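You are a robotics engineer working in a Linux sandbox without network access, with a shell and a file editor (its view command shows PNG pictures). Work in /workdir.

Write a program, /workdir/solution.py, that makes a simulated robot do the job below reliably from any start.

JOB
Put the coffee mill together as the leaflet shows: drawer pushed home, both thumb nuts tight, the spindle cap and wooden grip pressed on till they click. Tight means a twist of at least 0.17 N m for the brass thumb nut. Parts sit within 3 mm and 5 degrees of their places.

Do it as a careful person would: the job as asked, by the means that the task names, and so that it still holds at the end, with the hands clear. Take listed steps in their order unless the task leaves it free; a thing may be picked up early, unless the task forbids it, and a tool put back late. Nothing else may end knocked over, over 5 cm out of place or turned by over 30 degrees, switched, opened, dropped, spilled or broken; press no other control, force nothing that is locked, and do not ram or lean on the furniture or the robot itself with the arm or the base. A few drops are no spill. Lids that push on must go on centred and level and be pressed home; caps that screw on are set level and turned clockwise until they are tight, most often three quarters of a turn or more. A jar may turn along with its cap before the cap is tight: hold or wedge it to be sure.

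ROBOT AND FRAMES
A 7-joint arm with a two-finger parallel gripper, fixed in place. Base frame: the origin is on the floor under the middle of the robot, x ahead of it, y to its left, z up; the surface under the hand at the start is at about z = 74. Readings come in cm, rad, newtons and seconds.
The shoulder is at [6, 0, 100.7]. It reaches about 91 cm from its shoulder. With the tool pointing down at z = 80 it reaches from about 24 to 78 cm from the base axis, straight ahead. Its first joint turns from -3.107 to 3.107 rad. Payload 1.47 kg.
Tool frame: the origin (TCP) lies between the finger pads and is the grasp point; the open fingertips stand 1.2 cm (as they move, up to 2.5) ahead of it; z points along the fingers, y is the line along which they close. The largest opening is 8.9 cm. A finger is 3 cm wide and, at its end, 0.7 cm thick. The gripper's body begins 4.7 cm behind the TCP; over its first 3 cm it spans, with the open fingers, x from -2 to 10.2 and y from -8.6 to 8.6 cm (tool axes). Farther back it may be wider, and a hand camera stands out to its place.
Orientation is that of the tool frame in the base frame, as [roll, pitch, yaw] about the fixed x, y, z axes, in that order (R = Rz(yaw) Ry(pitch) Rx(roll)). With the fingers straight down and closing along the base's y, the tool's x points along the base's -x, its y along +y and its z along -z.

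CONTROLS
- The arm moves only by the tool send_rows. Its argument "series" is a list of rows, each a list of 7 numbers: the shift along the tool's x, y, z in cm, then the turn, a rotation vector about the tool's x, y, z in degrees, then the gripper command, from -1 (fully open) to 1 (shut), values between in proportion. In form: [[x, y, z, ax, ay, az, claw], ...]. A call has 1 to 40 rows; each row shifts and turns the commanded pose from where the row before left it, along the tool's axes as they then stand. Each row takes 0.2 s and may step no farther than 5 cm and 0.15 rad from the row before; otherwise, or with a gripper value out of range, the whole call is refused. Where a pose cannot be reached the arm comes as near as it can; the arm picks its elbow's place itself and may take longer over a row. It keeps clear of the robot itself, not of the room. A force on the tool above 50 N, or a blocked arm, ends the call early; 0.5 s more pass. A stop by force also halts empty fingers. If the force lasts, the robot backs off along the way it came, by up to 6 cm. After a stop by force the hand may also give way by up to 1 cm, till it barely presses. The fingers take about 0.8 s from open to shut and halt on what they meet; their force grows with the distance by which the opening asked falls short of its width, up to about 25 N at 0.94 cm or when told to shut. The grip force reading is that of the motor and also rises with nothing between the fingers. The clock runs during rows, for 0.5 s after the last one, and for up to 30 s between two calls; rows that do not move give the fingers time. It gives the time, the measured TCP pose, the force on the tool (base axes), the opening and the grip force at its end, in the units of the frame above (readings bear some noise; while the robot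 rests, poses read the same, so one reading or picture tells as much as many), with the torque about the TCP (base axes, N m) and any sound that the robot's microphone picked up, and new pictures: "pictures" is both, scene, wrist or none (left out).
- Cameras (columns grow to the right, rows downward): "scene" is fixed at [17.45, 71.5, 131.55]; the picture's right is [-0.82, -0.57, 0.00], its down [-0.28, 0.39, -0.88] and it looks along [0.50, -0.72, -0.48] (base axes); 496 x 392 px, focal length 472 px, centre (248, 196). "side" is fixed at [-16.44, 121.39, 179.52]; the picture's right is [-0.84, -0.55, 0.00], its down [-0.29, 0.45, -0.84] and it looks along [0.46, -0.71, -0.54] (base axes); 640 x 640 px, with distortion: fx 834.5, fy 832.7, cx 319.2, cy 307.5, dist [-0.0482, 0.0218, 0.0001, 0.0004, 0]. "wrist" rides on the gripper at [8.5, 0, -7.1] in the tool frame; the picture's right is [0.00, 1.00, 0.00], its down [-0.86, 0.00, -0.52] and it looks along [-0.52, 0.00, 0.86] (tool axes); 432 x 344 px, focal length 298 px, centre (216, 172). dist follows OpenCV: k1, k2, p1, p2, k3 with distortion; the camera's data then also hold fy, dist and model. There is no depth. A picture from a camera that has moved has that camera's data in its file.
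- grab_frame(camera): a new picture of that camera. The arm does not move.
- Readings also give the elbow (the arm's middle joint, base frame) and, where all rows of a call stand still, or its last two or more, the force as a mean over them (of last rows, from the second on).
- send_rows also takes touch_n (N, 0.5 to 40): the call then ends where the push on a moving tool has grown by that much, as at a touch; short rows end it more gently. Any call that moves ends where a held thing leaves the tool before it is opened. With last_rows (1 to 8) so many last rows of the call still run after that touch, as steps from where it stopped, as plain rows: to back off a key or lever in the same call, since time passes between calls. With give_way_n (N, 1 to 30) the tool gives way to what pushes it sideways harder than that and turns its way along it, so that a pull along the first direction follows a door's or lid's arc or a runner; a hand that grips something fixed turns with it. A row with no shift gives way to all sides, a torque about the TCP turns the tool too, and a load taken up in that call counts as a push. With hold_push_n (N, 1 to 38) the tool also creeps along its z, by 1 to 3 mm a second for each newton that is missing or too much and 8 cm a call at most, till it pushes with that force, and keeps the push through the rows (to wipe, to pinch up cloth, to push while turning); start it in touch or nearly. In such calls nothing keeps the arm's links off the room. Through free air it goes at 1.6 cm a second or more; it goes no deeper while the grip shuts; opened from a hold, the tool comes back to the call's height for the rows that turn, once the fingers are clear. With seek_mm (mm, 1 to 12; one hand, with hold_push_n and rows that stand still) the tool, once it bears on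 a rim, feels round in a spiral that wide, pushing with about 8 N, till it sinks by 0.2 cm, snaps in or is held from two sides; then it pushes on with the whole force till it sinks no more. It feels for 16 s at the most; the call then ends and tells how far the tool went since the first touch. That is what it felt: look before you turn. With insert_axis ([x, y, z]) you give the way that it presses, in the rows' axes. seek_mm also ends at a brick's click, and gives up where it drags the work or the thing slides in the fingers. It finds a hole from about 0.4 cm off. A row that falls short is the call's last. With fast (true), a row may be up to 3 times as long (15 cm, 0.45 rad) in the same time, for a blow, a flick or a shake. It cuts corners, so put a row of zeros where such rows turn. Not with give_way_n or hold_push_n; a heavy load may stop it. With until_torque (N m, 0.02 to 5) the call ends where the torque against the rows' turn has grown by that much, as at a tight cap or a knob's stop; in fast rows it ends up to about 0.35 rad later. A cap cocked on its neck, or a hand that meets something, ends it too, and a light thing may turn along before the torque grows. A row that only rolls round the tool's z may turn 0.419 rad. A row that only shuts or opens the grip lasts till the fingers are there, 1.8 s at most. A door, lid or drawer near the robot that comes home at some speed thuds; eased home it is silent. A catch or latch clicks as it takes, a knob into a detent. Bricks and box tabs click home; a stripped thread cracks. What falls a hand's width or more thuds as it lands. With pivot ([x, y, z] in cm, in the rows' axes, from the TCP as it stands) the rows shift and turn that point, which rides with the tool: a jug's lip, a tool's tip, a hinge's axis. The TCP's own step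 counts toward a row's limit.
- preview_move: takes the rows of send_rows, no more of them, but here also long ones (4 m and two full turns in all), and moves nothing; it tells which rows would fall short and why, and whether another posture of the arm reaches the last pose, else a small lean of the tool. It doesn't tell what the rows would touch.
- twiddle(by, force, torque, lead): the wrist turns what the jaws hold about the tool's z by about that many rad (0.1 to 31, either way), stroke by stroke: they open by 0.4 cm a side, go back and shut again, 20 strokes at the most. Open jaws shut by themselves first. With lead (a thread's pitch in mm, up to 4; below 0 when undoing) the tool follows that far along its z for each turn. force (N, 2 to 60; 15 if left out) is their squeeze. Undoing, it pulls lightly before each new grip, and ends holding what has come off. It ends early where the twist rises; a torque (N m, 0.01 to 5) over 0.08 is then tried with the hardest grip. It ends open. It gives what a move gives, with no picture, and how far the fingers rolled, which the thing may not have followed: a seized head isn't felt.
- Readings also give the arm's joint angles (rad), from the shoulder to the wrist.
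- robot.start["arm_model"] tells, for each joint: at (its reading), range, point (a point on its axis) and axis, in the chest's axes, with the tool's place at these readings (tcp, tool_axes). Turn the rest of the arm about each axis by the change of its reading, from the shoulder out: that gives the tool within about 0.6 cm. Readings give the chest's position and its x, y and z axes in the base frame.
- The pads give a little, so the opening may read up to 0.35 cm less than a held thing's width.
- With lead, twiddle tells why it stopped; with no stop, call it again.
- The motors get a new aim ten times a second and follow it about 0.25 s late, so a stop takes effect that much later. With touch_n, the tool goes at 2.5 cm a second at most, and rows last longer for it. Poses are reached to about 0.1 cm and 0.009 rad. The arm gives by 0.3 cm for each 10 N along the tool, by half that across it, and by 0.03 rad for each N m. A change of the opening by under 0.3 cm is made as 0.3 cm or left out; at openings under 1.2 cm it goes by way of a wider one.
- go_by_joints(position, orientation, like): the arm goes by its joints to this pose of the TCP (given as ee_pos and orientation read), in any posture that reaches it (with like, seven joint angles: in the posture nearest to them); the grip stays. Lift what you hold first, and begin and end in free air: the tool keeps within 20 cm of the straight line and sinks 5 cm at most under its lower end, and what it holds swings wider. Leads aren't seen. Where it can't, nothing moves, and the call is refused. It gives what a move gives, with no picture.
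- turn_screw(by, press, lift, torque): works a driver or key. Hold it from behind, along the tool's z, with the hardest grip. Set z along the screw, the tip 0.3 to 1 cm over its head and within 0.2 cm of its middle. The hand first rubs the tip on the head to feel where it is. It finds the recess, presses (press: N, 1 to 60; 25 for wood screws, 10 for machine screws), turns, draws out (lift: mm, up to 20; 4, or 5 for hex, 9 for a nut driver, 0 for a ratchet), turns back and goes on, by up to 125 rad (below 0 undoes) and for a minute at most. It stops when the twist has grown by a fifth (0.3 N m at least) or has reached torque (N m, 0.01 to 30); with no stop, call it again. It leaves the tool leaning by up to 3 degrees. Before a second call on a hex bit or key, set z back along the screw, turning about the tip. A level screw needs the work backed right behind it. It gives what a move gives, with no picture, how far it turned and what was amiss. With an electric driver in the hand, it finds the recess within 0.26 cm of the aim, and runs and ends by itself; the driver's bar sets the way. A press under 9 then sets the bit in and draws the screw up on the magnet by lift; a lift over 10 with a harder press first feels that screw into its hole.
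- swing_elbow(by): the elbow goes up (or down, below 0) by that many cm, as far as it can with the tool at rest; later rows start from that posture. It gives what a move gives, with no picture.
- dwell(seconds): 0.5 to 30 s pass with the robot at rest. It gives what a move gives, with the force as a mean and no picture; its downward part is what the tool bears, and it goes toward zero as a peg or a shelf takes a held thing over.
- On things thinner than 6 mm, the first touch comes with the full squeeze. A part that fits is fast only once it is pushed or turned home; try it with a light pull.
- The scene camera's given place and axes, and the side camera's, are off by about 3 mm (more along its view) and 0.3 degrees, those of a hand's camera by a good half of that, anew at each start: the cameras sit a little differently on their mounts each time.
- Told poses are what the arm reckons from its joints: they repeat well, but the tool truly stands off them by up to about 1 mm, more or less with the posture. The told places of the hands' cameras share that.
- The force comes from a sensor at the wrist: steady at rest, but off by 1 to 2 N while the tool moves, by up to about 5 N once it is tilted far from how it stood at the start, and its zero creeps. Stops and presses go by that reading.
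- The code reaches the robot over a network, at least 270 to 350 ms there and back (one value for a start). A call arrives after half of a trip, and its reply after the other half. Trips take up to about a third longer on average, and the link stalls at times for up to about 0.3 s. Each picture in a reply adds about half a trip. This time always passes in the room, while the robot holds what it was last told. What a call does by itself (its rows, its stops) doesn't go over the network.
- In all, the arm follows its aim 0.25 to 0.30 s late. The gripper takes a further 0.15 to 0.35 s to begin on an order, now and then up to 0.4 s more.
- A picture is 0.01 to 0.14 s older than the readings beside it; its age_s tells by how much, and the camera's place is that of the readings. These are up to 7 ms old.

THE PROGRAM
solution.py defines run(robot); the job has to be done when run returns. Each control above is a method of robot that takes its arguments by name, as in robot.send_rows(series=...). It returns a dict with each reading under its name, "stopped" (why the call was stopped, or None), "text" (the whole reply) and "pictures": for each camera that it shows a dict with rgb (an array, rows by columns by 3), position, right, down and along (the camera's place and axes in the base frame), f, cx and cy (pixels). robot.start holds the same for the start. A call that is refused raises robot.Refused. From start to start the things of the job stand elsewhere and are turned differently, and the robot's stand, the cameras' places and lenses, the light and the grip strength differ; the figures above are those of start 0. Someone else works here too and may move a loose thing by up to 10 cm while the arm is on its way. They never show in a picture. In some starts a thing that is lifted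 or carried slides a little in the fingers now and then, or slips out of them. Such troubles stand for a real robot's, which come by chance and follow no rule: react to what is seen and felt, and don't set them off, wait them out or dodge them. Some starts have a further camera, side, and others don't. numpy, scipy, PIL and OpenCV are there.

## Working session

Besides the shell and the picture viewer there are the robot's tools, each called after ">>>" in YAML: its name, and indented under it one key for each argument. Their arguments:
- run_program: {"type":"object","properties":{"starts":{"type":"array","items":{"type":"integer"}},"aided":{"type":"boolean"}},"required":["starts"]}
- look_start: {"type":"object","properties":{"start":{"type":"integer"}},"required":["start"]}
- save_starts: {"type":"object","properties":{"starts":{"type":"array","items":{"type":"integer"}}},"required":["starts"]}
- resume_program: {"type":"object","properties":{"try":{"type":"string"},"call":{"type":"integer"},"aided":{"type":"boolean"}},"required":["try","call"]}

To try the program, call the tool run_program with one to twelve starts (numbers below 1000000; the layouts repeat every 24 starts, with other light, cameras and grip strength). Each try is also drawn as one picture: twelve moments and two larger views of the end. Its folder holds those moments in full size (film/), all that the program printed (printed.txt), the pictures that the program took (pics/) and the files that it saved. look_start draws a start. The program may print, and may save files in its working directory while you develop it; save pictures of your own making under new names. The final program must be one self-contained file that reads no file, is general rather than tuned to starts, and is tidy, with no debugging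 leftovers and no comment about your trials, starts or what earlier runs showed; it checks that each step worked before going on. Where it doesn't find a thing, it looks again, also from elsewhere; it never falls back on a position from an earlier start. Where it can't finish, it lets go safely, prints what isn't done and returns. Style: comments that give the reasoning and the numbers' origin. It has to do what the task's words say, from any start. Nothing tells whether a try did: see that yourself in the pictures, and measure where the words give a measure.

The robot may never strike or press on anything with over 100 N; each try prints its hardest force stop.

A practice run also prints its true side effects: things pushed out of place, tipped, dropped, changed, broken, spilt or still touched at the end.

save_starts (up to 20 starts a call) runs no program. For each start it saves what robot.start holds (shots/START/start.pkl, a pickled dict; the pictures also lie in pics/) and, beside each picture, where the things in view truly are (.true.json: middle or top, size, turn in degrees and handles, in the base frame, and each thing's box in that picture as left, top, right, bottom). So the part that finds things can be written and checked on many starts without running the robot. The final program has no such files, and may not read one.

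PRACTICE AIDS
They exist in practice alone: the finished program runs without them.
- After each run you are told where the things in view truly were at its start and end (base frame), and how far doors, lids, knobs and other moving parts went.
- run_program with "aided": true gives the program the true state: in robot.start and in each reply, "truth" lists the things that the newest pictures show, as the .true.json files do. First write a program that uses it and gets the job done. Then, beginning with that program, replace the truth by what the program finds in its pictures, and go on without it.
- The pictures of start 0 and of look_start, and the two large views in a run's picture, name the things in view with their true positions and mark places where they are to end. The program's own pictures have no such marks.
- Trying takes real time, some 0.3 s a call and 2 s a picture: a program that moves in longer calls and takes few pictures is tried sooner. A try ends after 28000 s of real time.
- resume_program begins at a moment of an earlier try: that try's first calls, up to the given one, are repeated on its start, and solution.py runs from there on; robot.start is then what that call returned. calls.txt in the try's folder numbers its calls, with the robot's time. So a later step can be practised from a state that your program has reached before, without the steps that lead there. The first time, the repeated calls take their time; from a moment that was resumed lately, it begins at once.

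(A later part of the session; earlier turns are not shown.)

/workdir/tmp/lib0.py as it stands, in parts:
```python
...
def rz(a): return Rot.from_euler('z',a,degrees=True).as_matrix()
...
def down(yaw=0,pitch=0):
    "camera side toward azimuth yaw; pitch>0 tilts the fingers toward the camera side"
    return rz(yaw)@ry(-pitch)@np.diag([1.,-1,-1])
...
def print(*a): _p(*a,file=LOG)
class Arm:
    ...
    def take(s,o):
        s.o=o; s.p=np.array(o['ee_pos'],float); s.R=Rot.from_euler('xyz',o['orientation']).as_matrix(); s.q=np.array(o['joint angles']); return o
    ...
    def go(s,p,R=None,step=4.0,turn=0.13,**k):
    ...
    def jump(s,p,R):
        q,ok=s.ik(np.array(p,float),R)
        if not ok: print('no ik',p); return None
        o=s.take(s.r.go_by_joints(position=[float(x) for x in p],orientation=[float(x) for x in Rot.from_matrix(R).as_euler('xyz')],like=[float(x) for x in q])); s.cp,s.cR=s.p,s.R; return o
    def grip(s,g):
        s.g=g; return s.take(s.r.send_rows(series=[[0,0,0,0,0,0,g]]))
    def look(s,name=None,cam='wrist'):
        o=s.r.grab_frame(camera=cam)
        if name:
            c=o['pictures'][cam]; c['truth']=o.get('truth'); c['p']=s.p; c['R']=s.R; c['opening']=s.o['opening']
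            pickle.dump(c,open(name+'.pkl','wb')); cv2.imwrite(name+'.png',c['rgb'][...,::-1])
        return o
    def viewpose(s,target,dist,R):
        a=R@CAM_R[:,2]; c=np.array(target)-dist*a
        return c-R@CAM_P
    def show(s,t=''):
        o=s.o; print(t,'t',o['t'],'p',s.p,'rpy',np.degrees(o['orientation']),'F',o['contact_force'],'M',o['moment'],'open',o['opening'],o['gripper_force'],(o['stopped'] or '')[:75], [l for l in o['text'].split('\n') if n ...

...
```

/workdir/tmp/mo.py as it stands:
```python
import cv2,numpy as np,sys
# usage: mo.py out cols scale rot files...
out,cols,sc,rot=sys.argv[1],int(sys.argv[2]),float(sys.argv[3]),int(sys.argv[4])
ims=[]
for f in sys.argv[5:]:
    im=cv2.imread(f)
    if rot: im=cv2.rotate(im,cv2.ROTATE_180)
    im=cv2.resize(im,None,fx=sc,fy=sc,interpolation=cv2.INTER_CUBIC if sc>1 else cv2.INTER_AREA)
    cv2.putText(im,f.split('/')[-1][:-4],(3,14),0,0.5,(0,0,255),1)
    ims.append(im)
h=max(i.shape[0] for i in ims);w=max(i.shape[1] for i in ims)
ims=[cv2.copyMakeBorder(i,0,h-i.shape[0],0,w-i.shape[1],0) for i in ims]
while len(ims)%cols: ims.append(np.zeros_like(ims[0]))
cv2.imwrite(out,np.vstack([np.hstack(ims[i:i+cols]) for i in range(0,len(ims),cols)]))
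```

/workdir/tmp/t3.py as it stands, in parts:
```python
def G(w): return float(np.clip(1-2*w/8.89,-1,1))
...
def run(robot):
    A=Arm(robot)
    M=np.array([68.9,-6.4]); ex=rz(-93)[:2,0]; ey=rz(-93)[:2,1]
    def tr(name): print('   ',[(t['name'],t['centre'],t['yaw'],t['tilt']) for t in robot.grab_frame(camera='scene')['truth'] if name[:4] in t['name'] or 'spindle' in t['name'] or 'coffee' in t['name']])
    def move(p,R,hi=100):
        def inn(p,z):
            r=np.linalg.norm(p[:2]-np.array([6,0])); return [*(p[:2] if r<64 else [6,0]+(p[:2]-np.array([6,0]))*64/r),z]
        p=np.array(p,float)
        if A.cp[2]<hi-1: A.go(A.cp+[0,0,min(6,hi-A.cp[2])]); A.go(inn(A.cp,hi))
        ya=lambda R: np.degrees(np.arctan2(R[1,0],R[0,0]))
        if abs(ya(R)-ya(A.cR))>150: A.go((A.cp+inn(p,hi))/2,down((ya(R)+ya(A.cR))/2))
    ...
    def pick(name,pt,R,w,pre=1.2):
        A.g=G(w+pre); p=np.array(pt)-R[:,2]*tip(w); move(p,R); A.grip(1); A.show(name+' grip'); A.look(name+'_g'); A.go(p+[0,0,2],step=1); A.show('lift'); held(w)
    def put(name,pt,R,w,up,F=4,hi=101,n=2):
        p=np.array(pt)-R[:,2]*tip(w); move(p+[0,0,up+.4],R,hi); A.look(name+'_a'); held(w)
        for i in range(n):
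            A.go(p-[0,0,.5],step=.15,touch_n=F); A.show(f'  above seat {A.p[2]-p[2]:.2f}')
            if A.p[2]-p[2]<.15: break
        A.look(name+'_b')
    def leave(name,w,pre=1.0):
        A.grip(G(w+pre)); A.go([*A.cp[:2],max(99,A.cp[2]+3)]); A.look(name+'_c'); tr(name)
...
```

View /workdir/tmp/z.png

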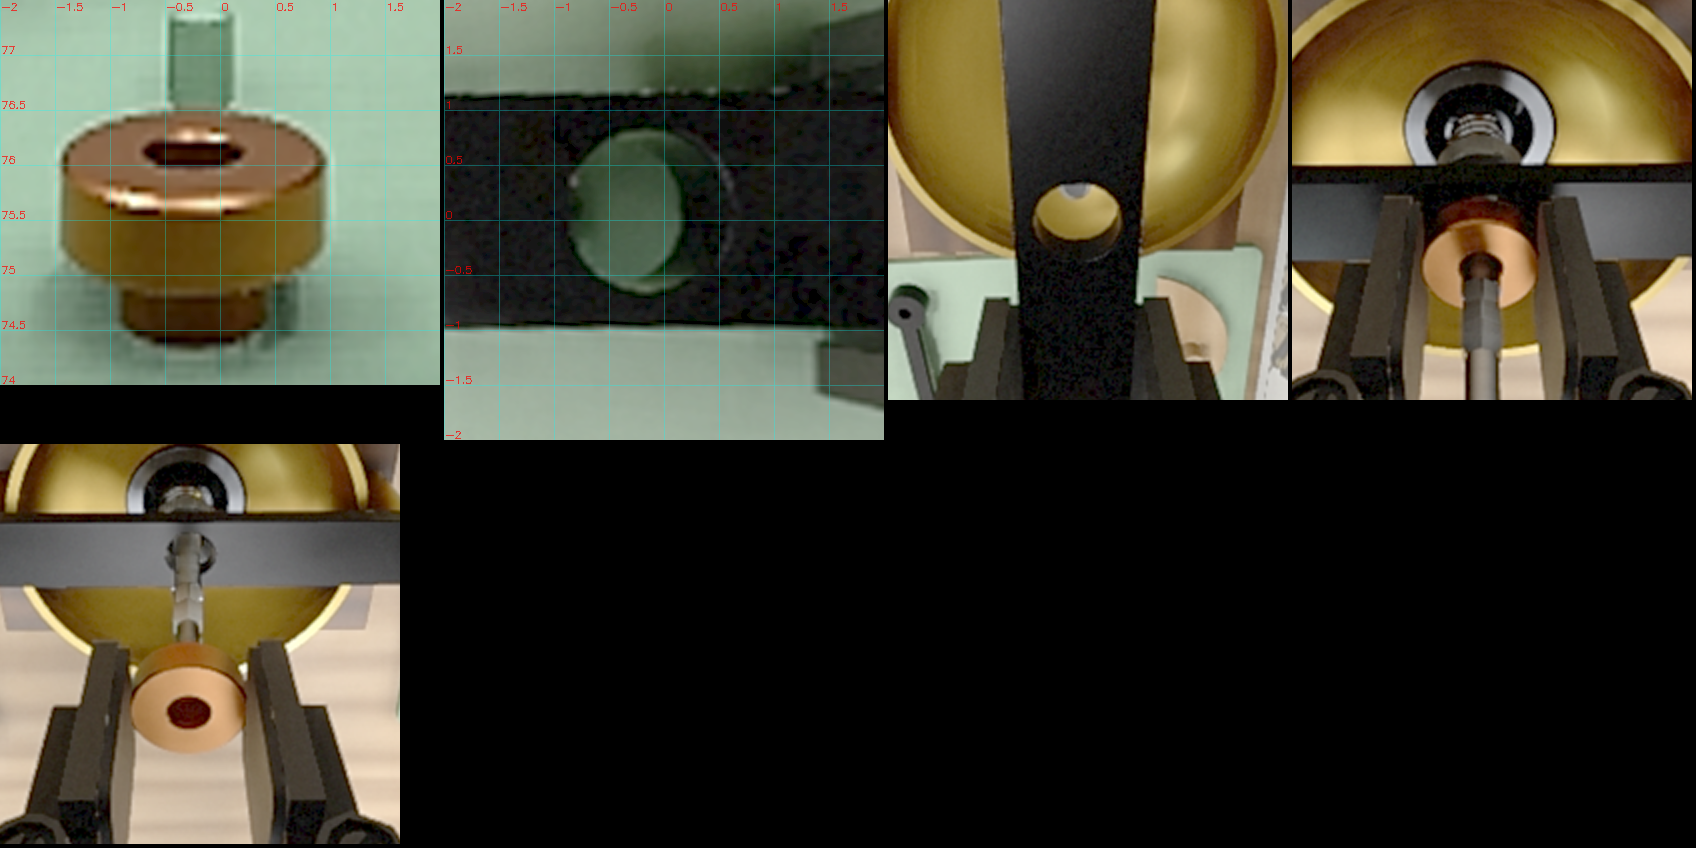

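View /workdir/tmp/z2.png

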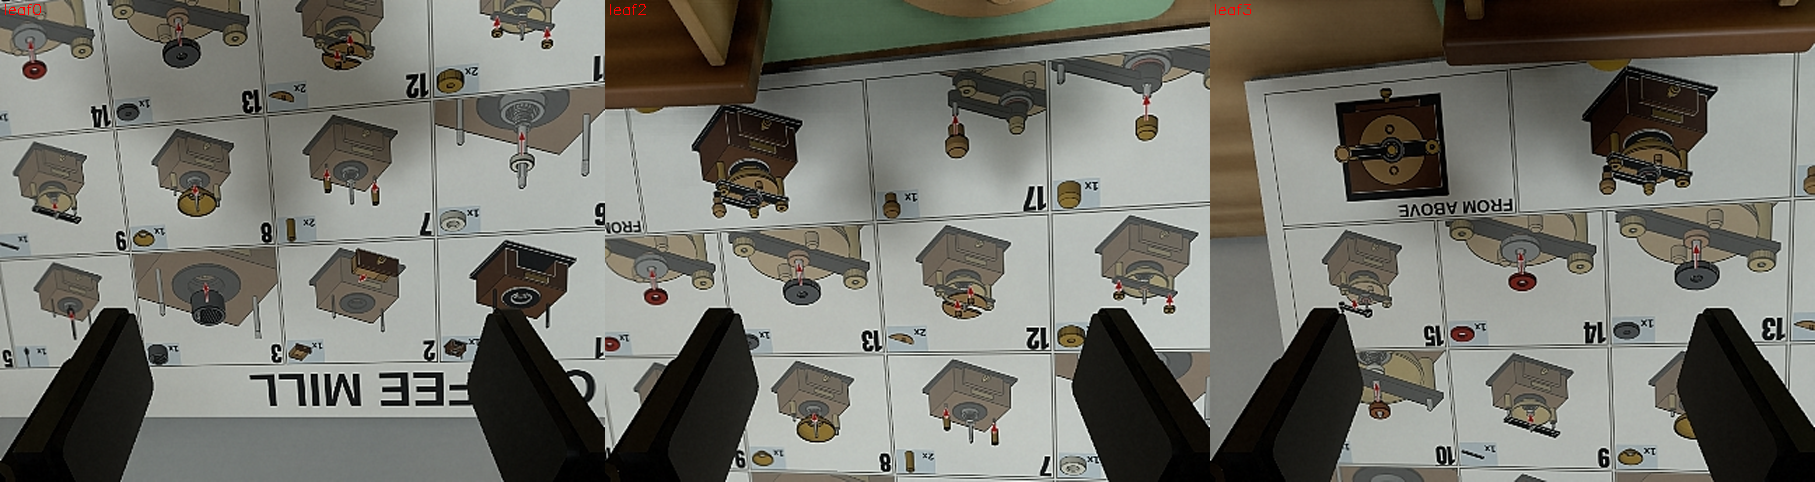

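```bash
cd /workdir; cp tmp/t3a.py tmp/t3.py; cat >> tmp/t3.py <<'EOF'
    A.g=G(2); A.go([*M,100],down(-3)); A.go([*M,94.6]); A.grip(1); A.show('spindle')
    for r in (.06,.12,.2,.3):
        rows=A.rows([([*(M+r*rz(a)[:2,0]),94.6],None) for a in range(0,361,30)]+[([*M,94.6],None)])
        A.take(robot.send_rows(series=rows)); A.show(str(r)); tr('bush')
    A.grip(G(2)); A.go([*M,100]); tr('bush'); A.look('a')
    R=down(0,70); A.g=-1; A.go([50,-6.4,104]); A.jump(A.viewpose(np.r_[M,89],15,R),R); A.look('b')
    R=down(-90,0); A.jump([60,-6.4,104],down(0))
EOF
cat tmp/lib0.py tmp/t3.py > solution.py
```

```text
(no output)
```

>>> resume_program:
  try: "021_start85"
  call: 334
  aided: true

```text
start 85: the program ran to its end; ended at 797 s after 19 calls; force stops 0; side effects: none; picture: runs/022_start85/film.png
truly, at the start (base frame, cm): coffee mill middle [68.6, -6.4, 81.9], turned -93.0 degrees; ring burr middle [73.3, 16.7, 76.1], turned 145.0 degrees; mill spindle middle [69.5, 10.5, 81.4], turned -90.0 degrees; coil spring middle [61.9, 26.2, 75.8], turned 46.0 degrees; spring collar middle [63.0, 14.5, 75.8], turned -90.0 degrees; bean hopper middle [72.3, 27.8, 76.9], turned -90.0 degrees; brass pillar middle [70.6, 38.7, 76.3], turned 28.0 degrees; hopper lid middle [75.1, -26.2, 75.9], turned -90.0 degrees; brass pillar middle [73.3, 6.6, 76.3], turned 100.0 degrees; hopper lid middle [67.3, -26.2, 75.9], turned -90.0 degrees; iron bridge middle [51.0, 21.0, 76.0], turned -90.0 degrees; bearing bush middle [57.0, 20.0, 75.5], turned -90.0 degrees; setting wheel middle [56.5, 13.0, 75.8], turned -90.0 degrees; fibre washer middle [52.0, -24.0, 75.7], turned -90.0 degrees; crank handle middle [58.5, -26.0, 76.4], turned -90.0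 degrees; mill drawer middle [70.7, -39.4, 77.2], turned 85.0 degrees
truly, at the end (base frame, cm): coffee mill middle [69.6, -7.2, 81.9], turned -92.0 degrees; ring burr middle [69.9, -7.2, 83.1], turned 142.0 degrees; mill spindle middle [69.9, -7.3, 86.7], turned -104.0 degrees; coil spring middle [69.9, -7.4, 85.4], turned 39.0 degrees; spring collar middle [70.0, -7.3, 86.8], turned -88.0 degrees; bean hopper middle [69.8, -7.2, 85.5], turned -115.0 degrees; brass pillar middle [69.5, -14.0, 85.3], turned -11.0 degrees; hopper lid middle [75.1, -26.2, 75.9], turned -90.0 degrees; brass pillar middle [70.1, -0.4, 85.3], turned -129.0 degrees; hopper lid middle [67.3, -26.2, 75.9], turned -90.0 degrees; iron bridge middle [69.9, -7.3, 88.1], turned -92.0 degrees; bearing bush middle [70.0, -7.4, 88.5], turned -59.0 degrees; setting wheel middle [56.5, 13.0, 75.8], turned -90.0 degrees; fibre washer middle [52.0, -24.0, 75.7], turned -90.0 degrees; crank handle middle [58.5, -26.0, 76.4], turned -90.0 degrees; mill drawer middle [70.7, -39.4, 77.2], turned 85.0 degrees
```

```bash
cd /workdir; d=runs/022_start85; cat $d/log.txt | cut -c1-220; tail -1 $d/calls.txt; python tmp/mo.py tmp/z.png 2 2 0 $(ls -tr $d/*.png | grep -v film)
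```

```text
spindle t 764.9 p [68.93 -6.35 94.59] rpy [179.79  -0.11  -2.92] F [0.6, 0.1, 0.6] M [-0.01, 0.1, 0.0] open 0.61 27.2  ['mean force: [0.57, 0.09, 0.54]']
0.06 t 768.6 p [68.93 -6.37 94.59] rpy [179.79  -0.11  -2.92] F [0.5, 0.7, 0.4] M [-0.11, 0.11, -0.01] open 0.61 27.1  []
    [('coffee mill', [68.6, -6.4, 81.9], -93.0, 0), ('mill spindle', [68.9, -6.3, 86.7], -95.0, 1), ('bearing bush', [69.0, -6.3, 89.2], -92.0, 5)]
0.12 t 772.8 p [68.95 -6.36 94.59] rpy [179.79  -0.17  -2.92] F [1.0, 0.4, 0.2] M [-0.12, 0.08, 0.0] open 0.61 27.8  []
    [('coffee mill', [68.6, -6.4, 81.9], -93.0, 0), ('mill spindle', [68.9, -6.3, 86.7], -95.0, 1), ('bearing bush', [69.0, -6.3, 89.2], -93.0, 5)]
0.2 t 777.0 p [68.92 -6.37 94.59] rpy [179.79  -0.29  -2.92] F [0.7, 0.0, 0.3] M [-0.11, 0.01, 0.0] open 0.61 27.1  []
    [('coffee mill', [68.6, -6.4, 81.9], -93.0, 0), ('mill spindle', [68.9, -6.3, 86.7], -96.0, 1), ('bearing bush', [68.9, -6.3, 89.2], -104.0, 4)]
0.3 t 781.2 p [68.88 -6.41 94.57] rpy [179.79  -0.29  -2.92] F [0.8, -0.3, 0.5] M [-0.08, -0.01, 0.0] open 0.61 27.4  []
    [('coffee mill', [68.6, -6.4, 81.9], -93.0, 0), ('mill spindle', [68.9, -6.4, 86.7], -103.0, 1), ('bearing bush', [68.9, -6.4, 88.5], -111.0, 0)]
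    [('coffee mill', [68.6, -6.4, 81.9], -93.0, 0), ('mill spindle', [68.8, -6.4, 86.7], -103.0, 0), ('bearing bush', [68.9, -6.4, 88.5], -111.0, 0)]
353 796.6 s go_by_joints
```

View /workdir/tmp/z.png

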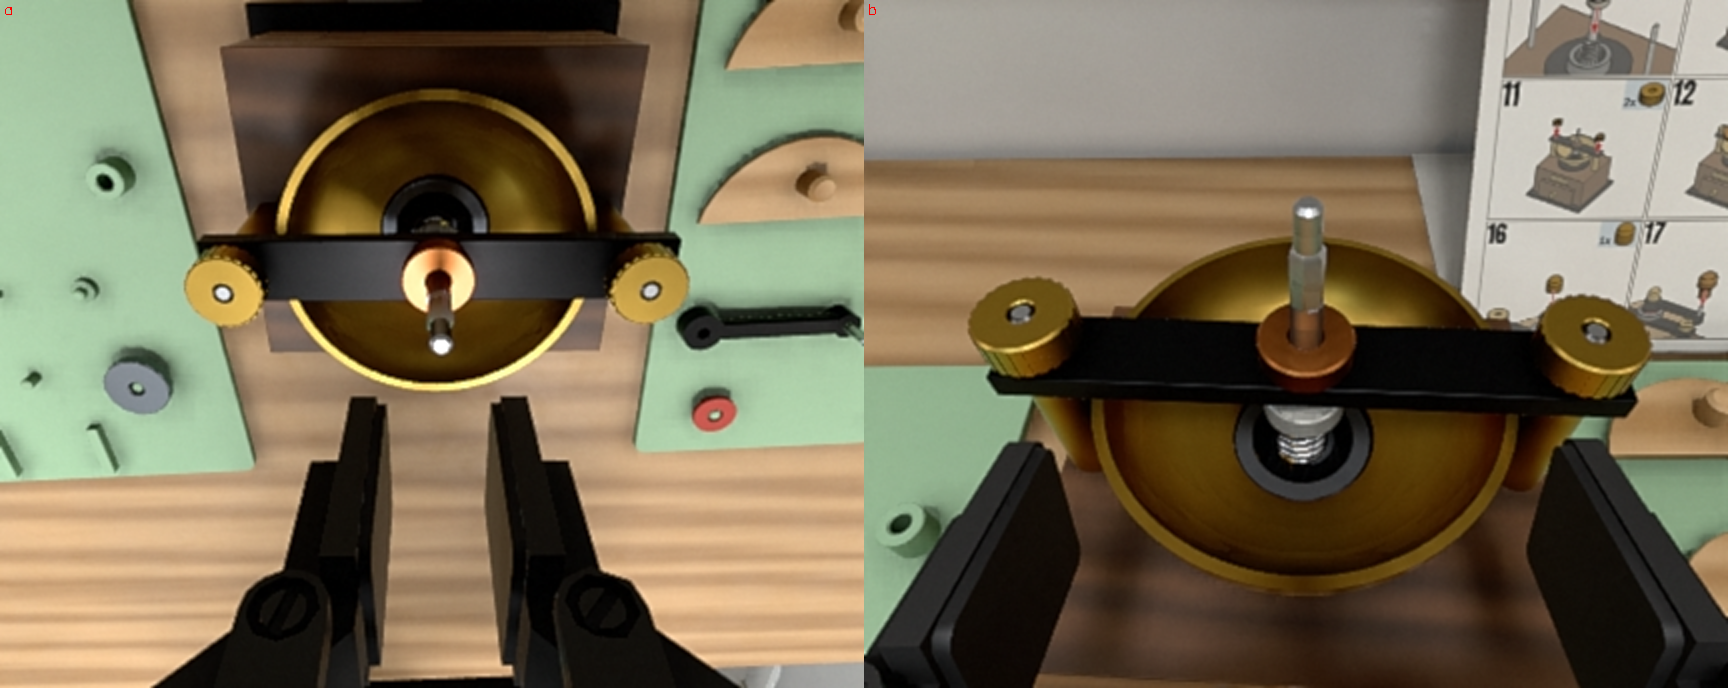

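```bash
cd /workdir
cp tmp/t3a.py tmp/t3.py; sed -i 's/M=np.array(\[68.9,-6.4\]); ex=rz(-93)\[:2,0\]; ey=rz(-93)\[:2,1\]/M=np.array([69.88,-7.25]); ex=rz(-92.2)[:2,0]; ey=rz(-92.2)[:2,1]/' tmp/t3.py; cat >> tmp/t3.py <<'EOF'
    c=np.r_[M-6.8*ex]
    A.g=G(3.8); move([*c,91.55],down(60))
    o=A.take(robot.twiddle(by=12,lead=1.1,torque=.25,force=25)); A.show('tw'); A.cp,A.cR=A.p,A.R
    A.g=G(3.6); A.go(A.cp+[0,0,8]); A.go(A.cp,down(np.degrees(np.arctan2(A.R[1,0],A.R[0,0]))/2))
    # back lid keeps its yaw; the front one turns by 180
    pick('lid1',[75.1,-26.2,75.9],down(0,15),1.3)
    put('lid1',np.r_[M+3.55*ey,87.25+1.1],down(-2.2,15),1.3,2.5); leave('lid',1.3)
    pick('lid2',[67.3,-26.2,75.9],down(-90),1.3)
    put('lid2',np.r_[M-3.55*ey,87.25+1.1],down(88),1.3,2.5); leave('lid',1.3)
    pick('wheel',[56.5,13,75.4],down(0),4.0)
    put('wheel',np.r_[M,89.3],down(-2),4.0,4.2); leave('wheel',4.0)
    pick('washer',[52,-24,75.45],down(0),2.8)
    put('washer',np.r_[M,90.1],down(-2),2.8,3.3); leave('washer',2.8)
    pick('crank',[58.5,-21.95,75.1],down(90),2.4)
    put('crank',np.r_[M,90.75],down(88),2.4,2.9)
EOF
cat tmp/lib0.py tmp/t3.py > solution.py
```

```text
(no output)
```

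>>> resume_program:
  try: "022_start85"
  call: 353
  aided: true

```text
start 85: the program ran to its end; ended at 829 s after 18 calls; force stops 0; side effects: mill lid0 is still touched; picture: runs/023_start85/film.png
truly, at the start (base frame, cm): coffee mill middle [68.6, -6.4, 81.9], turned -93.0 degrees; ring burr middle [73.3, 16.7, 76.1], turned 145.0 degrees; mill spindle middle [69.5, 10.5, 81.4], turned -90.0 degrees; coil spring middle [61.9, 26.2, 75.8], turned 46.0 degrees; spring collar middle [63.0, 14.5, 75.8], turned -90.0 degrees; bean hopper middle [72.3, 27.8, 76.9], turned -90.0 degrees; brass pillar middle [70.6, 38.7, 76.3], turned 28.0 degrees; hopper lid middle [75.1, -26.2, 75.9], turned -90.0 degrees; brass pillar middle [73.3, 6.6, 76.3], turned 100.0 degrees; hopper lid middle [67.3, -26.2, 75.9], turned -90.0 degrees; iron bridge middle [51.0, 21.0, 76.0], turned -90.0 degrees; bearing bush middle [57.0, 20.0, 75.5], turned -90.0 degrees; setting wheel middle [56.5, 13.0, 75.8], turned -90.0 degrees; fibre washer middle [52.0, -24.0, 75.7], turned -90.0 degrees; crank handle middle [58.5, -26.0, 76.4], turned -90.0 degrees; mill drawer middle [70.7, -39.4, 77.2], turned 85.0 degrees
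truly, at the end (base frame, cm): coffee mill middle [71.7, -9.7, 81.9], turned -97.0 degrees; ring burr middle [71.9, -9.8, 83.1], turned 146.0 degrees; mill spindle middle [72.1, -9.9, 86.6], turned -107.0 degrees; coil spring middle [72.0, -9.9, 85.4], turned 32.0 degrees; spring collar middle [72.1, -9.9, 86.8], turned -104.0 degrees; bean hopper middle [72.0, -9.8, 85.5], turned -117.0 degrees; brass pillar middle [71.0, -16.4, 85.3], turned -15.0 degrees; hopper lid middle [74.1, -7.6, 93.4], turned -109.0 degrees; brass pillar middle [72.7, -2.9, 85.3], turned -134.0 degrees; hopper lid middle [67.3, -26.2, 75.9], turned -90.0 degrees; iron bridge middle [72.0, -9.8, 88.1], turned -97.0 degrees; bearing bush middle [72.1, -9.9, 88.6], turned -119.0 degrees; setting wheel middle [56.5, 13.0, 75.8], turned -90.0 degrees; fibre washer middle [52.0, -24.0, 75.7], turned -90.0 degrees; crank handle middle [58.5, -26.0, 76.4], turned -90.0 degrees; mill drawer middle [70.7, -39.4, 77.2], turned 85.0 degrees
```

```bash
cd /workdir; d=runs/023_start85; cat $d/log.txt | cut -c1-300; tail -1 $d/calls.txt; python tmp/mo.py tmp/z.png 5 .85 0 $(ls -tr $d/*.png | grep -v film)
```

```text
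tw t 805.7 p [70.08 -0.53 92.02] rpy [179.79  -0.11  60.1 ] F [0.9, 0.1, 0.5] M [-0.02, 0.13, 0.0] open 0.0 20.6 the jaws are shut, and hold nothing ['mean force: [0.83, 0.16, 0.47]', 'fingers rolled: 0.0', 'strokes: 0']
lid1 grip t 818.0 p [ 74.46 -26.15  78.38] rpy [179.91 -15.01   0.17] F [0.6, 0.5, 1.0] M [-0.09, 0.12, -0.01] open 1.41 27.6  ['mean force: [0.66, 0.53, 0.97]']
lift t 819.8 p [ 74.49 -26.18  80.37] rpy [179.91 -14.9    0.17] F [0.5, 0.6, 0.5] M [-0.07, 0.1, -0.02] open 1.41 27.4  []
LOST t 828.6 p [73.19 -7.22 96.16] rpy [179.39 -16.62  -2.06] F [-1.1, 2.8, 26.3] M [-0.15, 0.27, -0.19] open 1.52 27.3  []
371 829.0 s grab_frame
```

View /workdir/tmp/z.png

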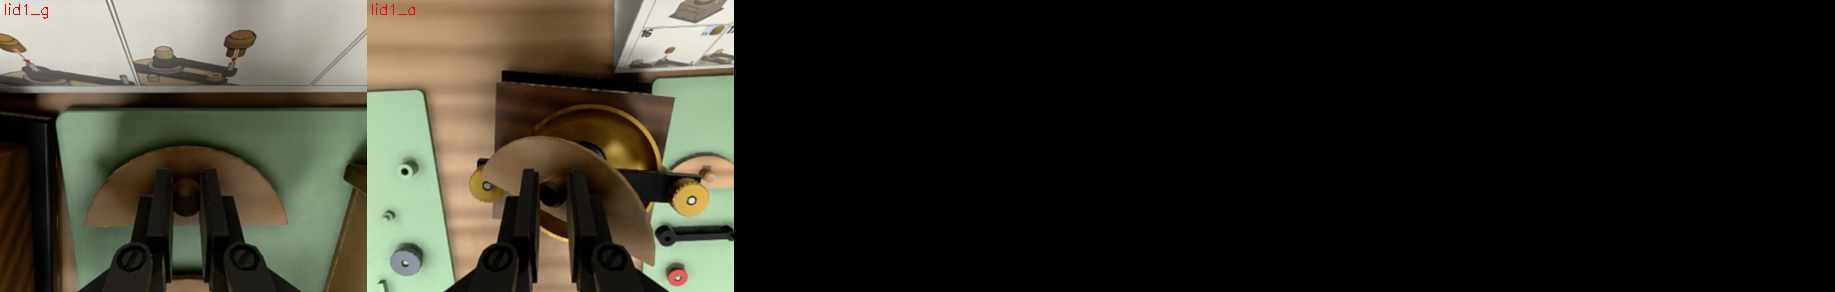

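```bash
cd /workdir; tail -9 runs/022_start85/calls.txt; sed -i 's/M=np.array(\[69.88,-7.25\]); ex=rz(-92.2)\[:2,0\]; ey=rz(-92.2)\[:2,1\]/M=np.array([68.9,-6.42]); ex=rz(-93)[:2,0]; ey=rz(-93)[:2,1]/; s/down(-2.2,15),1.3/down(-3,15),1.4/; s/down(0,15),1.3)/down(0,15),1.4)/; s/down(-90),1.3)/down(-90),1.4)/; s/down(88),1.3/down(87),1.4/; s/down(88),2.4/down(87),2.4/' tmp/t3.py; cat tmp/lib0.py tmp/t3.py > solution.py
```

```text
345 781.5 s grab_frame
346 783.6 s send_rows
347 785.0 s send_rows
348 785.4 s grab_frame
349 785.9 s grab_frame
350 788.7 s send_rows
351 792.4 s go_by_joints
352 792.7 s grab_frame
353 796.6 s go_by_joints
```

>>> resume_program:
  try: "022_start85"
  call: 349
  aided: true

```text
start 85: the program ran to its end; ended at 1008 s after 100 calls; force stops 0; side effects: mill crank is still touched; picture: runs/024_start85/film.png
truly, at the start (base frame, cm): coffee mill middle [68.6, -6.4, 81.9], turned -93.0 degrees; ring burr middle [73.3, 16.7, 76.1], turned 145.0 degrees; mill spindle middle [69.5, 10.5, 81.4], turned -90.0 degrees; coil spring middle [61.9, 26.2, 75.8], turned 46.0 degrees; spring collar middle [63.0, 14.5, 75.8], turned -90.0 degrees; bean hopper middle [72.3, 27.8, 76.9], turned -90.0 degrees; brass pillar middle [70.6, 38.7, 76.3], turned 28.0 degrees; hopper lid middle [75.1, -26.2, 75.9], turned -90.0 degrees; brass pillar middle [73.3, 6.6, 76.3], turned 100.0 degrees; hopper lid middle [67.3, -26.2, 75.9], turned -90.0 degrees; iron bridge middle [51.0, 21.0, 76.0], turned -90.0 degrees; bearing bush middle [57.0, 20.0, 75.5], turned -90.0 degrees; setting wheel middle [56.5, 13.0, 75.8], turned -90.0 degrees; fibre washer middle [52.0, -24.0, 75.7], turned -90.0 degrees; crank handle middle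 [58.5, -26.0, 76.4], turned -90.0 degrees; mill drawer middle [70.7, -39.4, 77.2], turned 85.0 degrees
truly, at the end (base frame, cm): coffee mill middle [68.6, -6.4, 81.9], turned -93.0 degrees; ring burr middle [68.9, -6.4, 83.1], turned 145.0 degrees; mill spindle middle [68.9, -6.4, 86.7], turned -102.0 degrees; coil spring middle [68.8, -6.3, 85.4], turned 38.0 degrees; spring collar middle [68.8, -6.4, 86.8], turned -99.0 degrees; bean hopper middle [69.0, -6.4, 85.5], turned -113.0 degrees; brass pillar middle [68.5, -13.2, 85.3], turned -11.0 degrees; hopper lid middle [72.4, -6.5, 88.4], turned -93.0 degrees; brass pillar middle [69.2, 0.4, 85.3], turned -129.0 degrees; hopper lid middle [65.4, -6.1, 88.7], turned 86.0 degrees; iron bridge middle [68.9, -6.5, 88.1], turned -93.0 degrees; bearing bush middle [68.9, -6.4, 88.5], turned -110.0 degrees; setting wheel middle [68.9, -6.4, 89.7], turned -92.0 degrees; fibre washer middle [68.9, -6.3, 90.3], turned -92.0 degrees; crank handle middle [68.7, -10.4, 92.9], turned -93.0 degrees; mill drawer middle [70.7, -39.4, 77.2], turned 85.0 degrees
```

```bash
cd /workdir; d=runs/024_start85; cat $d/log.txt | cut -c1-300; tail -1 $d/calls.txt; python tmp/mo.py tmp/z.png 5 .85 0 $(ls -tr $d/*.png | grep -v film)
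```

```text
tw t 851.1 p [69.2   0.33 91.57] rpy [179.91   0.4  -26.59] F [0.7, 0.5, 0.6] M [-0.07, 0.1, 0.0] open 3.55 0.0 the twist at the wrist rose to the torque asked for ['mean force: [0.66, 0.53, 0.56]', 'fingers rolled: 7.435', 'strokes: 8']
lid1 grip t 862.2 p [ 74.42 -26.28  78.42] rpy [179.97 -14.9    0.  ] F [0.6, 0.6, 0.9] M [-0.07, 0.11, -0.02] open 1.41 28.0  ['mean force: [0.61, 0.54, 0.92]']
lift t 864.0 p [ 74.34 -26.26  80.41] rpy [179.97 -14.78   0.  ] F [0.5, 0.7, 0.3] M [-0.09, 0.08, -0.02] open 1.41 28.0  []
  above seat 0.04 t 878.2 p [71.78 -6.59 90.85] rpy [179.91 -15.13  -3.21] F [0.5, 0.6, 1.3] M [-0.1, 0.1, -0.02] open 1.41 27.7 stopped in row 23: the force on the tool changed by as much as was asked; t []
    [('coffee mill', [68.6, -6.4, 81.9], -93.0, 0), ('mill spindle', [68.8, -6.4, 86.7], -103.0, 0), ('hopper lid', [72.4, -6.5, 88.4], -93.0, 0), ('hopper lid', [67.3, -26.2, 75.9], -90.0, 0)]
lid2 grip t 893.3 p [ 67.31 -26.18  78.43] rpy [179.91   0.   -89.78] F [1.0, 0.2, 0.4] M [-0.05, 0.14, -0.01] open 1.41 28.1  ['mean force: [0.88, 0.26, 0.38]']
lift t 895.1 p [ 67.39 -26.2   80.44] rpy [179.91   0.   -89.78] F [1.0, 0.5, 0.1] M [-0.08, 0.15, -0.01] open 1.41 27.5  []
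  above seat 0.34 t 913.1 p [65.39 -6.24 91.24] rpy [179.79   0.11  86.8 ] F [0.3, 0.3, 0.7] M [-0.01, 0.07, 0.01] open 1.41 27.5 stopped in row 20: the force on the tool changed by as much as was asked; t []
  above seat 0.34 t 914.6 p [65.39 -6.24 91.24] rpy [179.79   0.11  86.8 ] F [0.5, 0.3, 0.9] M [-0.05, 0.08, 0.0] open 1.41 28.0 stopped in row 3: the force on the tool changed by as much as was asked; th []
    [('coffee mill', [68.6, -6.4, 81.9], -93.0, 0), ('mill spindle', [68.8, -6.4, 86.7], -103.0, 0), ('hopper lid', [72.4, -6.5, 88.4], -93.0, 0), ('hopper lid', [65.4, -6.1, 88.7], 86.0, 5)]
wheel grip t 931.5 p [56.45 13.04 77.92] rpy [-179.91    0.17    0.  ] F [0.6, 0.8, 0.6] M [-0.1, 0.09, -0.02] open 4.0 27.9  ['mean force: [0.61, 0.67, 0.62]']
lift t 933.2 p [56.5  12.99 79.9 ] rpy [-179.91    0.11    0.  ] F [0.3, 0.1, -0.2] M [-0.02, 0.03, -0.01] open 4.0 27.5  []
  above seat 0.08 t 948.0 p [68.95 -6.45 91.78] rpy [-179.91   -0.17   -1.83] F [0.2, 0.9, 1.2] M [-0.11, 0.06, 0.01] open 4.0 27.9 stopped in row 34: the force on the tool changed by as much as was asked; t []
    [('coffee mill', [68.6, -6.4, 81.9], -93.0, 0), ('mill spindle', [68.9, -6.4, 86.7], -103.0, 1), ('setting wheel', [69.1, -6.4, 89.7], -92.0, 0)]
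washer grip t 961.8 p [ 52.03 -23.99  78.04] rpy [179.97   0.    -0.11] F [0.3, 0.6, 0.4] M [-0.08, 0.03, -0.01] open 2.8 28.1  ['mean force: [0.27, 0.52, 0.35]']
lift t 963.6 p [ 51.95 -24.    79.99] rpy [179.97   0.    -0.11] F [0.4, 0.1, 0.4] M [-0.01, 0.04, -0.01] open 2.8 27.9  []
  above seat 0.01 t 977.3 p [68.97 -6.43 92.63] rpy [-179.97    0.     -2.01] F [0.6, 0.7, 0.8] M [-0.11, 0.09, -0.01] open 2.8 27.7 stopped in row 28: the force on the tool changed by as much as was asked; t []
    [('coffee mill', [68.6, -6.4, 81.9], -93.0, 0), ('mill spindle', [68.9, -6.4, 86.7], -103.0, 1), ('fibre washer', [68.9, -6.3, 90.3], -92.0, 0)]
crank grip t 992.7 p [ 58.47 -22.06  77.69] rpy [-179.97   -0.11   90.01] F [0.6, 0.5, 0.8] M [-0.09, 0.08, -0.01] open 2.4 27.4  ['mean force: [0.61, 0.4, 0.66]']
lift t 994.5 p [ 58.5  -21.97  79.6 ] rpy [-179.91   -0.23   90.01] F [0.6, 0.4, -0.7] M [-0.02, 0.08, -0.01] open 2.4 27.5  []
  above seat 0.98 t 1005.8 p [68.95 -6.43 94.28] rpy [-179.97    0.11   86.97] F [0.4, 0.2, -0.4] M [0.02, 0.06, 0.0] open 2.4 27.6 stopped in row 19: the force on the tool changed by as much as was asked; t []
  above seat 0.93 t 1007.5 p [68.97 -6.45 94.23] rpy [-179.97    0.11   86.97] F [0.6, 0.1, -0.3] M [-0.03, 0.12, -0.01] open 2.4 28.2 stopped in row 4: the force on the tool changed by as much as was asked; th []
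449 1007.8 s grab_frame
```

View /workdir/tmp/z.png

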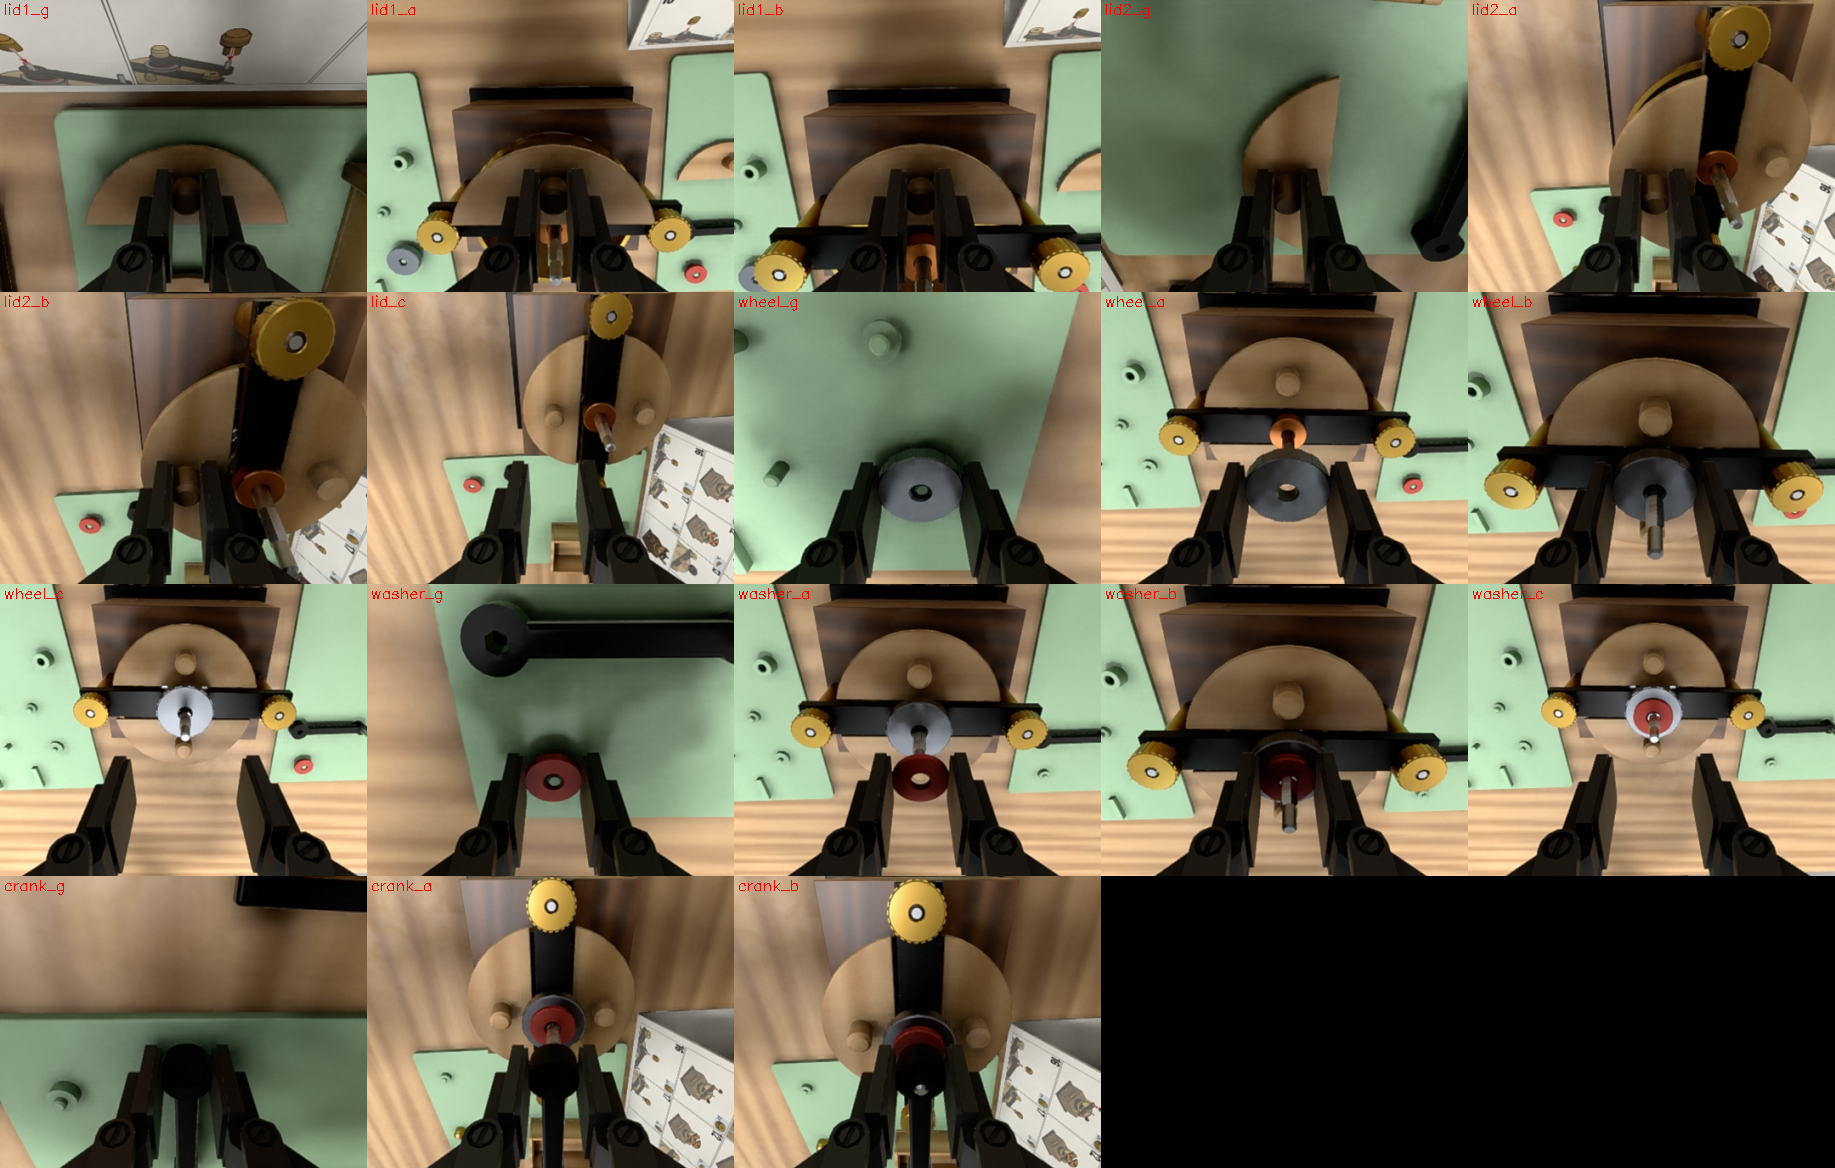

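```bash
cd /workdir; cp tmp/t3a.py tmp/t3.py; cat >> tmp/t3.py <<'EOF'
    A.g=1
    o=A.take(robot.send_rows(series=[[0,0,0,0,0,2,1]]*12,hold_push_n=4)); A.show('twist'); A.cp,A.cR=A.p,A.R; tr('crank')
    o=A.take(robot.send_rows(series=[[0,0,0,0,0,-2,1]]*12,hold_push_n=4)); A.show('twist'); A.cp,A.cR=A.p,A.R; tr('crank')
    A.go(A.cp-[0,0,1],step=.1,touch_n=6); A.show('down')
    leave('crank',2.4)
    # lid
    A.g=G(2.4); p=np.r_[M-3.5*ey,91.3]; move(p,down(-3),102); A.grip(1); A.show('lid')
    o=A.take(robot.send_rows(series=[[.05,0,0,0,0,0,1]]*6,hold_push_n=3)); A.show('slide'); A.cp,A.cR=A.p,A.R
    leave('lid',1.4)
    pick('cap',[51.3,-36.5,75.0],down(0),1.8)
    put('cap',np.r_[M,92.2],down(-3),1.8,1.4,n=1)
    for F in (10,20,30,38):
        A.go(A.cp-[0,0,2],step=.1,touch_n=F); A.show(f'press {F}')
        if 'click' in A.o['text']: print(A.o['text']); break
    A.look('cap_p'); leave('cap',1.8)
    R=down(0,-25)
    pick('grip',[50.5,-43.1,75.7],R,3.0)
    A.look('g2')
EOF
cat tmp/lib0.py tmp/t3.py > solution.py
```

```text
(no output)
```

>>> resume_program:
  try: "024_start85"
  call: 449
  aided: true

```text
start 85: the program crashed; ended at 1088 s after 47 calls; force stops 1, the hardest at 52 N; side effects: none; picture: runs/025_start85/film.png
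truly, at the start (base frame, cm): coffee mill middle [68.6, -6.4, 81.9], turned -93.0 degrees; ring burr middle [73.3, 16.7, 76.1], turned 145.0 degrees; mill spindle middle [69.5, 10.5, 81.4], turned -90.0 degrees; coil spring middle [61.9, 26.2, 75.8], turned 46.0 degrees; spring collar middle [63.0, 14.5, 75.8], turned -90.0 degrees; bean hopper middle [72.3, 27.8, 76.9], turned -90.0 degrees; brass pillar middle [70.6, 38.7, 76.3], turned 28.0 degrees; hopper lid middle [75.1, -26.2, 75.9], turned -90.0 degrees; brass pillar middle [73.3, 6.6, 76.3], turned 100.0 degrees; hopper lid middle [67.3, -26.2, 75.9], turned -90.0 degrees; iron bridge middle [51.0, 21.0, 76.0], turned -90.0 degrees; bearing bush middle [57.0, 20.0, 75.5], turned -90.0 degrees; setting wheel middle [56.5, 13.0, 75.8], turned -90.0 degrees; fibre washer middle [52.0, -24.0, 75.7], turned -90.0 degrees; crank handle middle [58.5, -26.0, 76.4], turned -90.0 degrees; mill drawer middle [70.7, -39.4, 77.2], turned 85.0 degrees
truly, at the end (base frame, cm): coffee mill middle [68.6, -6.4, 81.9], turned -93.0 degrees; ring burr middle [68.9, -6.3, 83.1], turned 145.0 degrees; mill spindle middle [69.0, -6.4, 86.7], turned -97.0 degrees; coil spring middle [68.8, -6.3, 85.4], turned 42.0 degrees; spring collar middle [68.9, -6.4, 86.8], turned -94.0 degrees; bean hopper middle [68.9, -6.4, 85.5], turned -111.0 degrees; brass pillar middle [68.5, -13.2, 85.3], turned -11.0 degrees; hopper lid middle [72.4, -6.4, 88.4], turned -91.0 degrees; brass pillar middle [69.2, 0.4, 85.3], turned -129.0 degrees; hopper lid middle [65.7, -6.1, 88.4], turned 87.0 degrees; iron bridge middle [68.9, -6.5, 88.1], turned -93.0 degrees; bearing bush middle [69.0, -6.4, 88.5], turned -108.0 degrees; setting wheel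 middle [69.0, -6.4, 89.7], turned -90.0 degrees; fibre washer middle [69.0, -6.4, 90.3], turned -90.0 degrees; crank handle middle [68.6, -10.5, 91.9], turned -97.0 degrees; mill drawer middle [70.7, -39.4, 77.2], turned 85.0 degrees
Traceback (most recent call last):
  File "solution.py", line 166, in run
    pick('grip',[50.5,-43.1,75.7],R,3.0)
    ~~~~^^^^^^^^^^^^^^^^^^^^^^^^^^^^^^^^
  File "solution.py", line 106, in pick
    A.g=G(w+pre); p=np.array(pt)-R[:,2]*tip(w); move(p,R); A.grip(1); A.show(name+' grip'); A.look(name+'_g'); A.go(p+[0,0,2],step=1); A.show('lift'); held(w)
                                                ~~~~^^^^^
  File "solution.py", line 100, in move
    A.go(inn(p,hi),R)
    ~~~~^^^^^^^^^^^^^
  File "solution.py", line 58, in go
    if 'out of reach' in o['text']: print('SHORT',p,s.p); s.cp,s.cR=s.p,s.R; assert np.linalg.norm(p-s.p)<3
                                                                                    ^^^^^^^^^^^^^^^^^^^^^^^
AssertionError
```

```bash
cd /workdir; d=runs/025_start85; cat $d/log.txt | cut -c1-330; tail -8 $d/calls.txt; python tmp/mo.py tmp/z.png 4 1 0 $(ls -tr $d/*.png | grep -v film)
```

```text
twist t 1011.2 p [68.92 -6.43 93.42] rpy [179.91   0.    62.8 ] F [0.0, -0.1, 3.1] M [-0.01, 0.03, 0.0] open 2.4 27.9  []
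    [('coffee mill', [68.6, -6.4, 81.9], -93.0, 0), ('mill spindle', [68.9, -6.4, 86.7], -108.0, 0), ('crank handle', [67.1, -10.0, 92.1], -117.0, 0)]
twist t 1015.0 p [68.87 -6.41 93.42] rpy [179.79   0.    86.97] F [0.4, 0.5, 3.3] M [-0.09, 0.09, -0.02] open 2.4 27.9  []
    [('coffee mill', [68.6, -6.4, 81.9], -93.0, 0), ('mill spindle', [68.9, -6.4, 86.7], -102.0, 0), ('crank handle', [68.7, -10.4, 92.1], -93.0, 0)]
down t 1017.8 p [68.87 -6.42 93.42] rpy [179.79   0.    86.97] F [0.2, 0.3, 1.8] M [-0.03, 0.09, 0.0] open 2.4 27.9 stopped in row 7: the force on the tool changed by as much as was asked; th []
    [('coffee mill', [68.6, -6.4, 81.9], -93.0, 0), ('mill spindle', [68.9, -6.4, 86.7], -94.0, 1), ('crank handle', [68.6, -10.5, 91.9], -94.0, 4)]
lid t 1031.8 p [65.41 -6.24 91.26] rpy [179.97   0.    -3.04] F [0.4, 0.2, 0.3] M [-0.05, 0.05, -0.01] open 1.41 27.9  ['mean force: [0.45, 0.18, 0.31]']
slide t 1033.9 p [65.68 -6.28 91.08] rpy [179.79   0.    -2.98] F [-2.0, -0.1, 2.5] M [-0.14, 0.08, 0.0] open 1.41 28.0  []
    [('coffee mill', [68.6, -6.4, 81.9], -93.0, 0), ('mill spindle', [69.0, -6.4, 86.7], -94.0, 1), ('hopper lid', [72.4, -6.4, 88.4], -91.0, 0), ('hopper lid', [65.7, -6.1, 88.4], 87.0, 0)]
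cap grip t 1048.0 p [ 51.26 -36.39  77.51] rpy [-179.79    0.11    0.  ] F [0.6, 0.4, 0.7] M [-0.06, 0.08, 0.0] open 1.76 27.9  ['mean force: [0.67, 0.39, 0.68]']
lift t 1050.0 p [ 51.3  -36.42  79.51] rpy [-179.79    0.11    0.  ] F [0.6, 0.8, 0.2] M [-0.11, 0.07, -0.02] open 1.76 27.4  []
  above seat 1.24 t 1060.2 p [68.93 -6.41 96.  ] rpy [179.91  -0.11  -3.09] F [1.2, 0.5, 0.7] M [-0.09, 0.15, -0.01] open 1.76 28.0 stopped in row 8: the force on the tool changed by as much as was asked; th []
press 10 t 1063.6 p [68.96 -6.4  96.  ] rpy [-179.91   -0.4    -3.09] F [1.1, 0.1, 0.7] M [-0.06, 0.13, -0.02] open 1.76 28.1 stopped in row 10: the force on the tool changed by as much as was asked; t []
press 20 t 1068.5 p [69.   -6.41 94.49] rpy [179.68  -0.4   -3.09] F [0.3, 0.1, 6.8] M [-0.09, 0.11, -0.01] open 1.76 28.1  []
press 30 t 1073.4 p [69.26 -6.46 94.43] rpy [179.68  -1.49  -2.98] F [-4.9, 0.8, 30.3] M [-0.02, 0.31, -0.01] open 1.76 28.1  []
press 38 t 1077.6 p [69.29 -6.47 94.45] rpy [179.68  -1.6   -3.09] F [-5.4, 0.4, 5.5] M [0.08, 0.24, 0.0] open 1.76 27.6 stopped in row 17: the force on the tool passed its limit at 52 N (the read ['stops so far: 1, the hardest at 52 N']
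    [('coffee mill', [68.6, -6.4, 81.9], -93.0, 0), ('mill spindle', [69.0, -6.4, 86.7], -97.0, 1)]
SHORT [ 51.56 -43.1  100.  ] [ 55.23 -35.31  99.85]
489 1078.0 s grab_frame
490 1080.4 s send_rows
491 1081.7 s send_rows
492 1082.0 s grab_frame
493 1082.5 s grab_frame
494 1084.3 s send_rows
495 1085.3 s send_rows
496 1088.2 s send_rows
```

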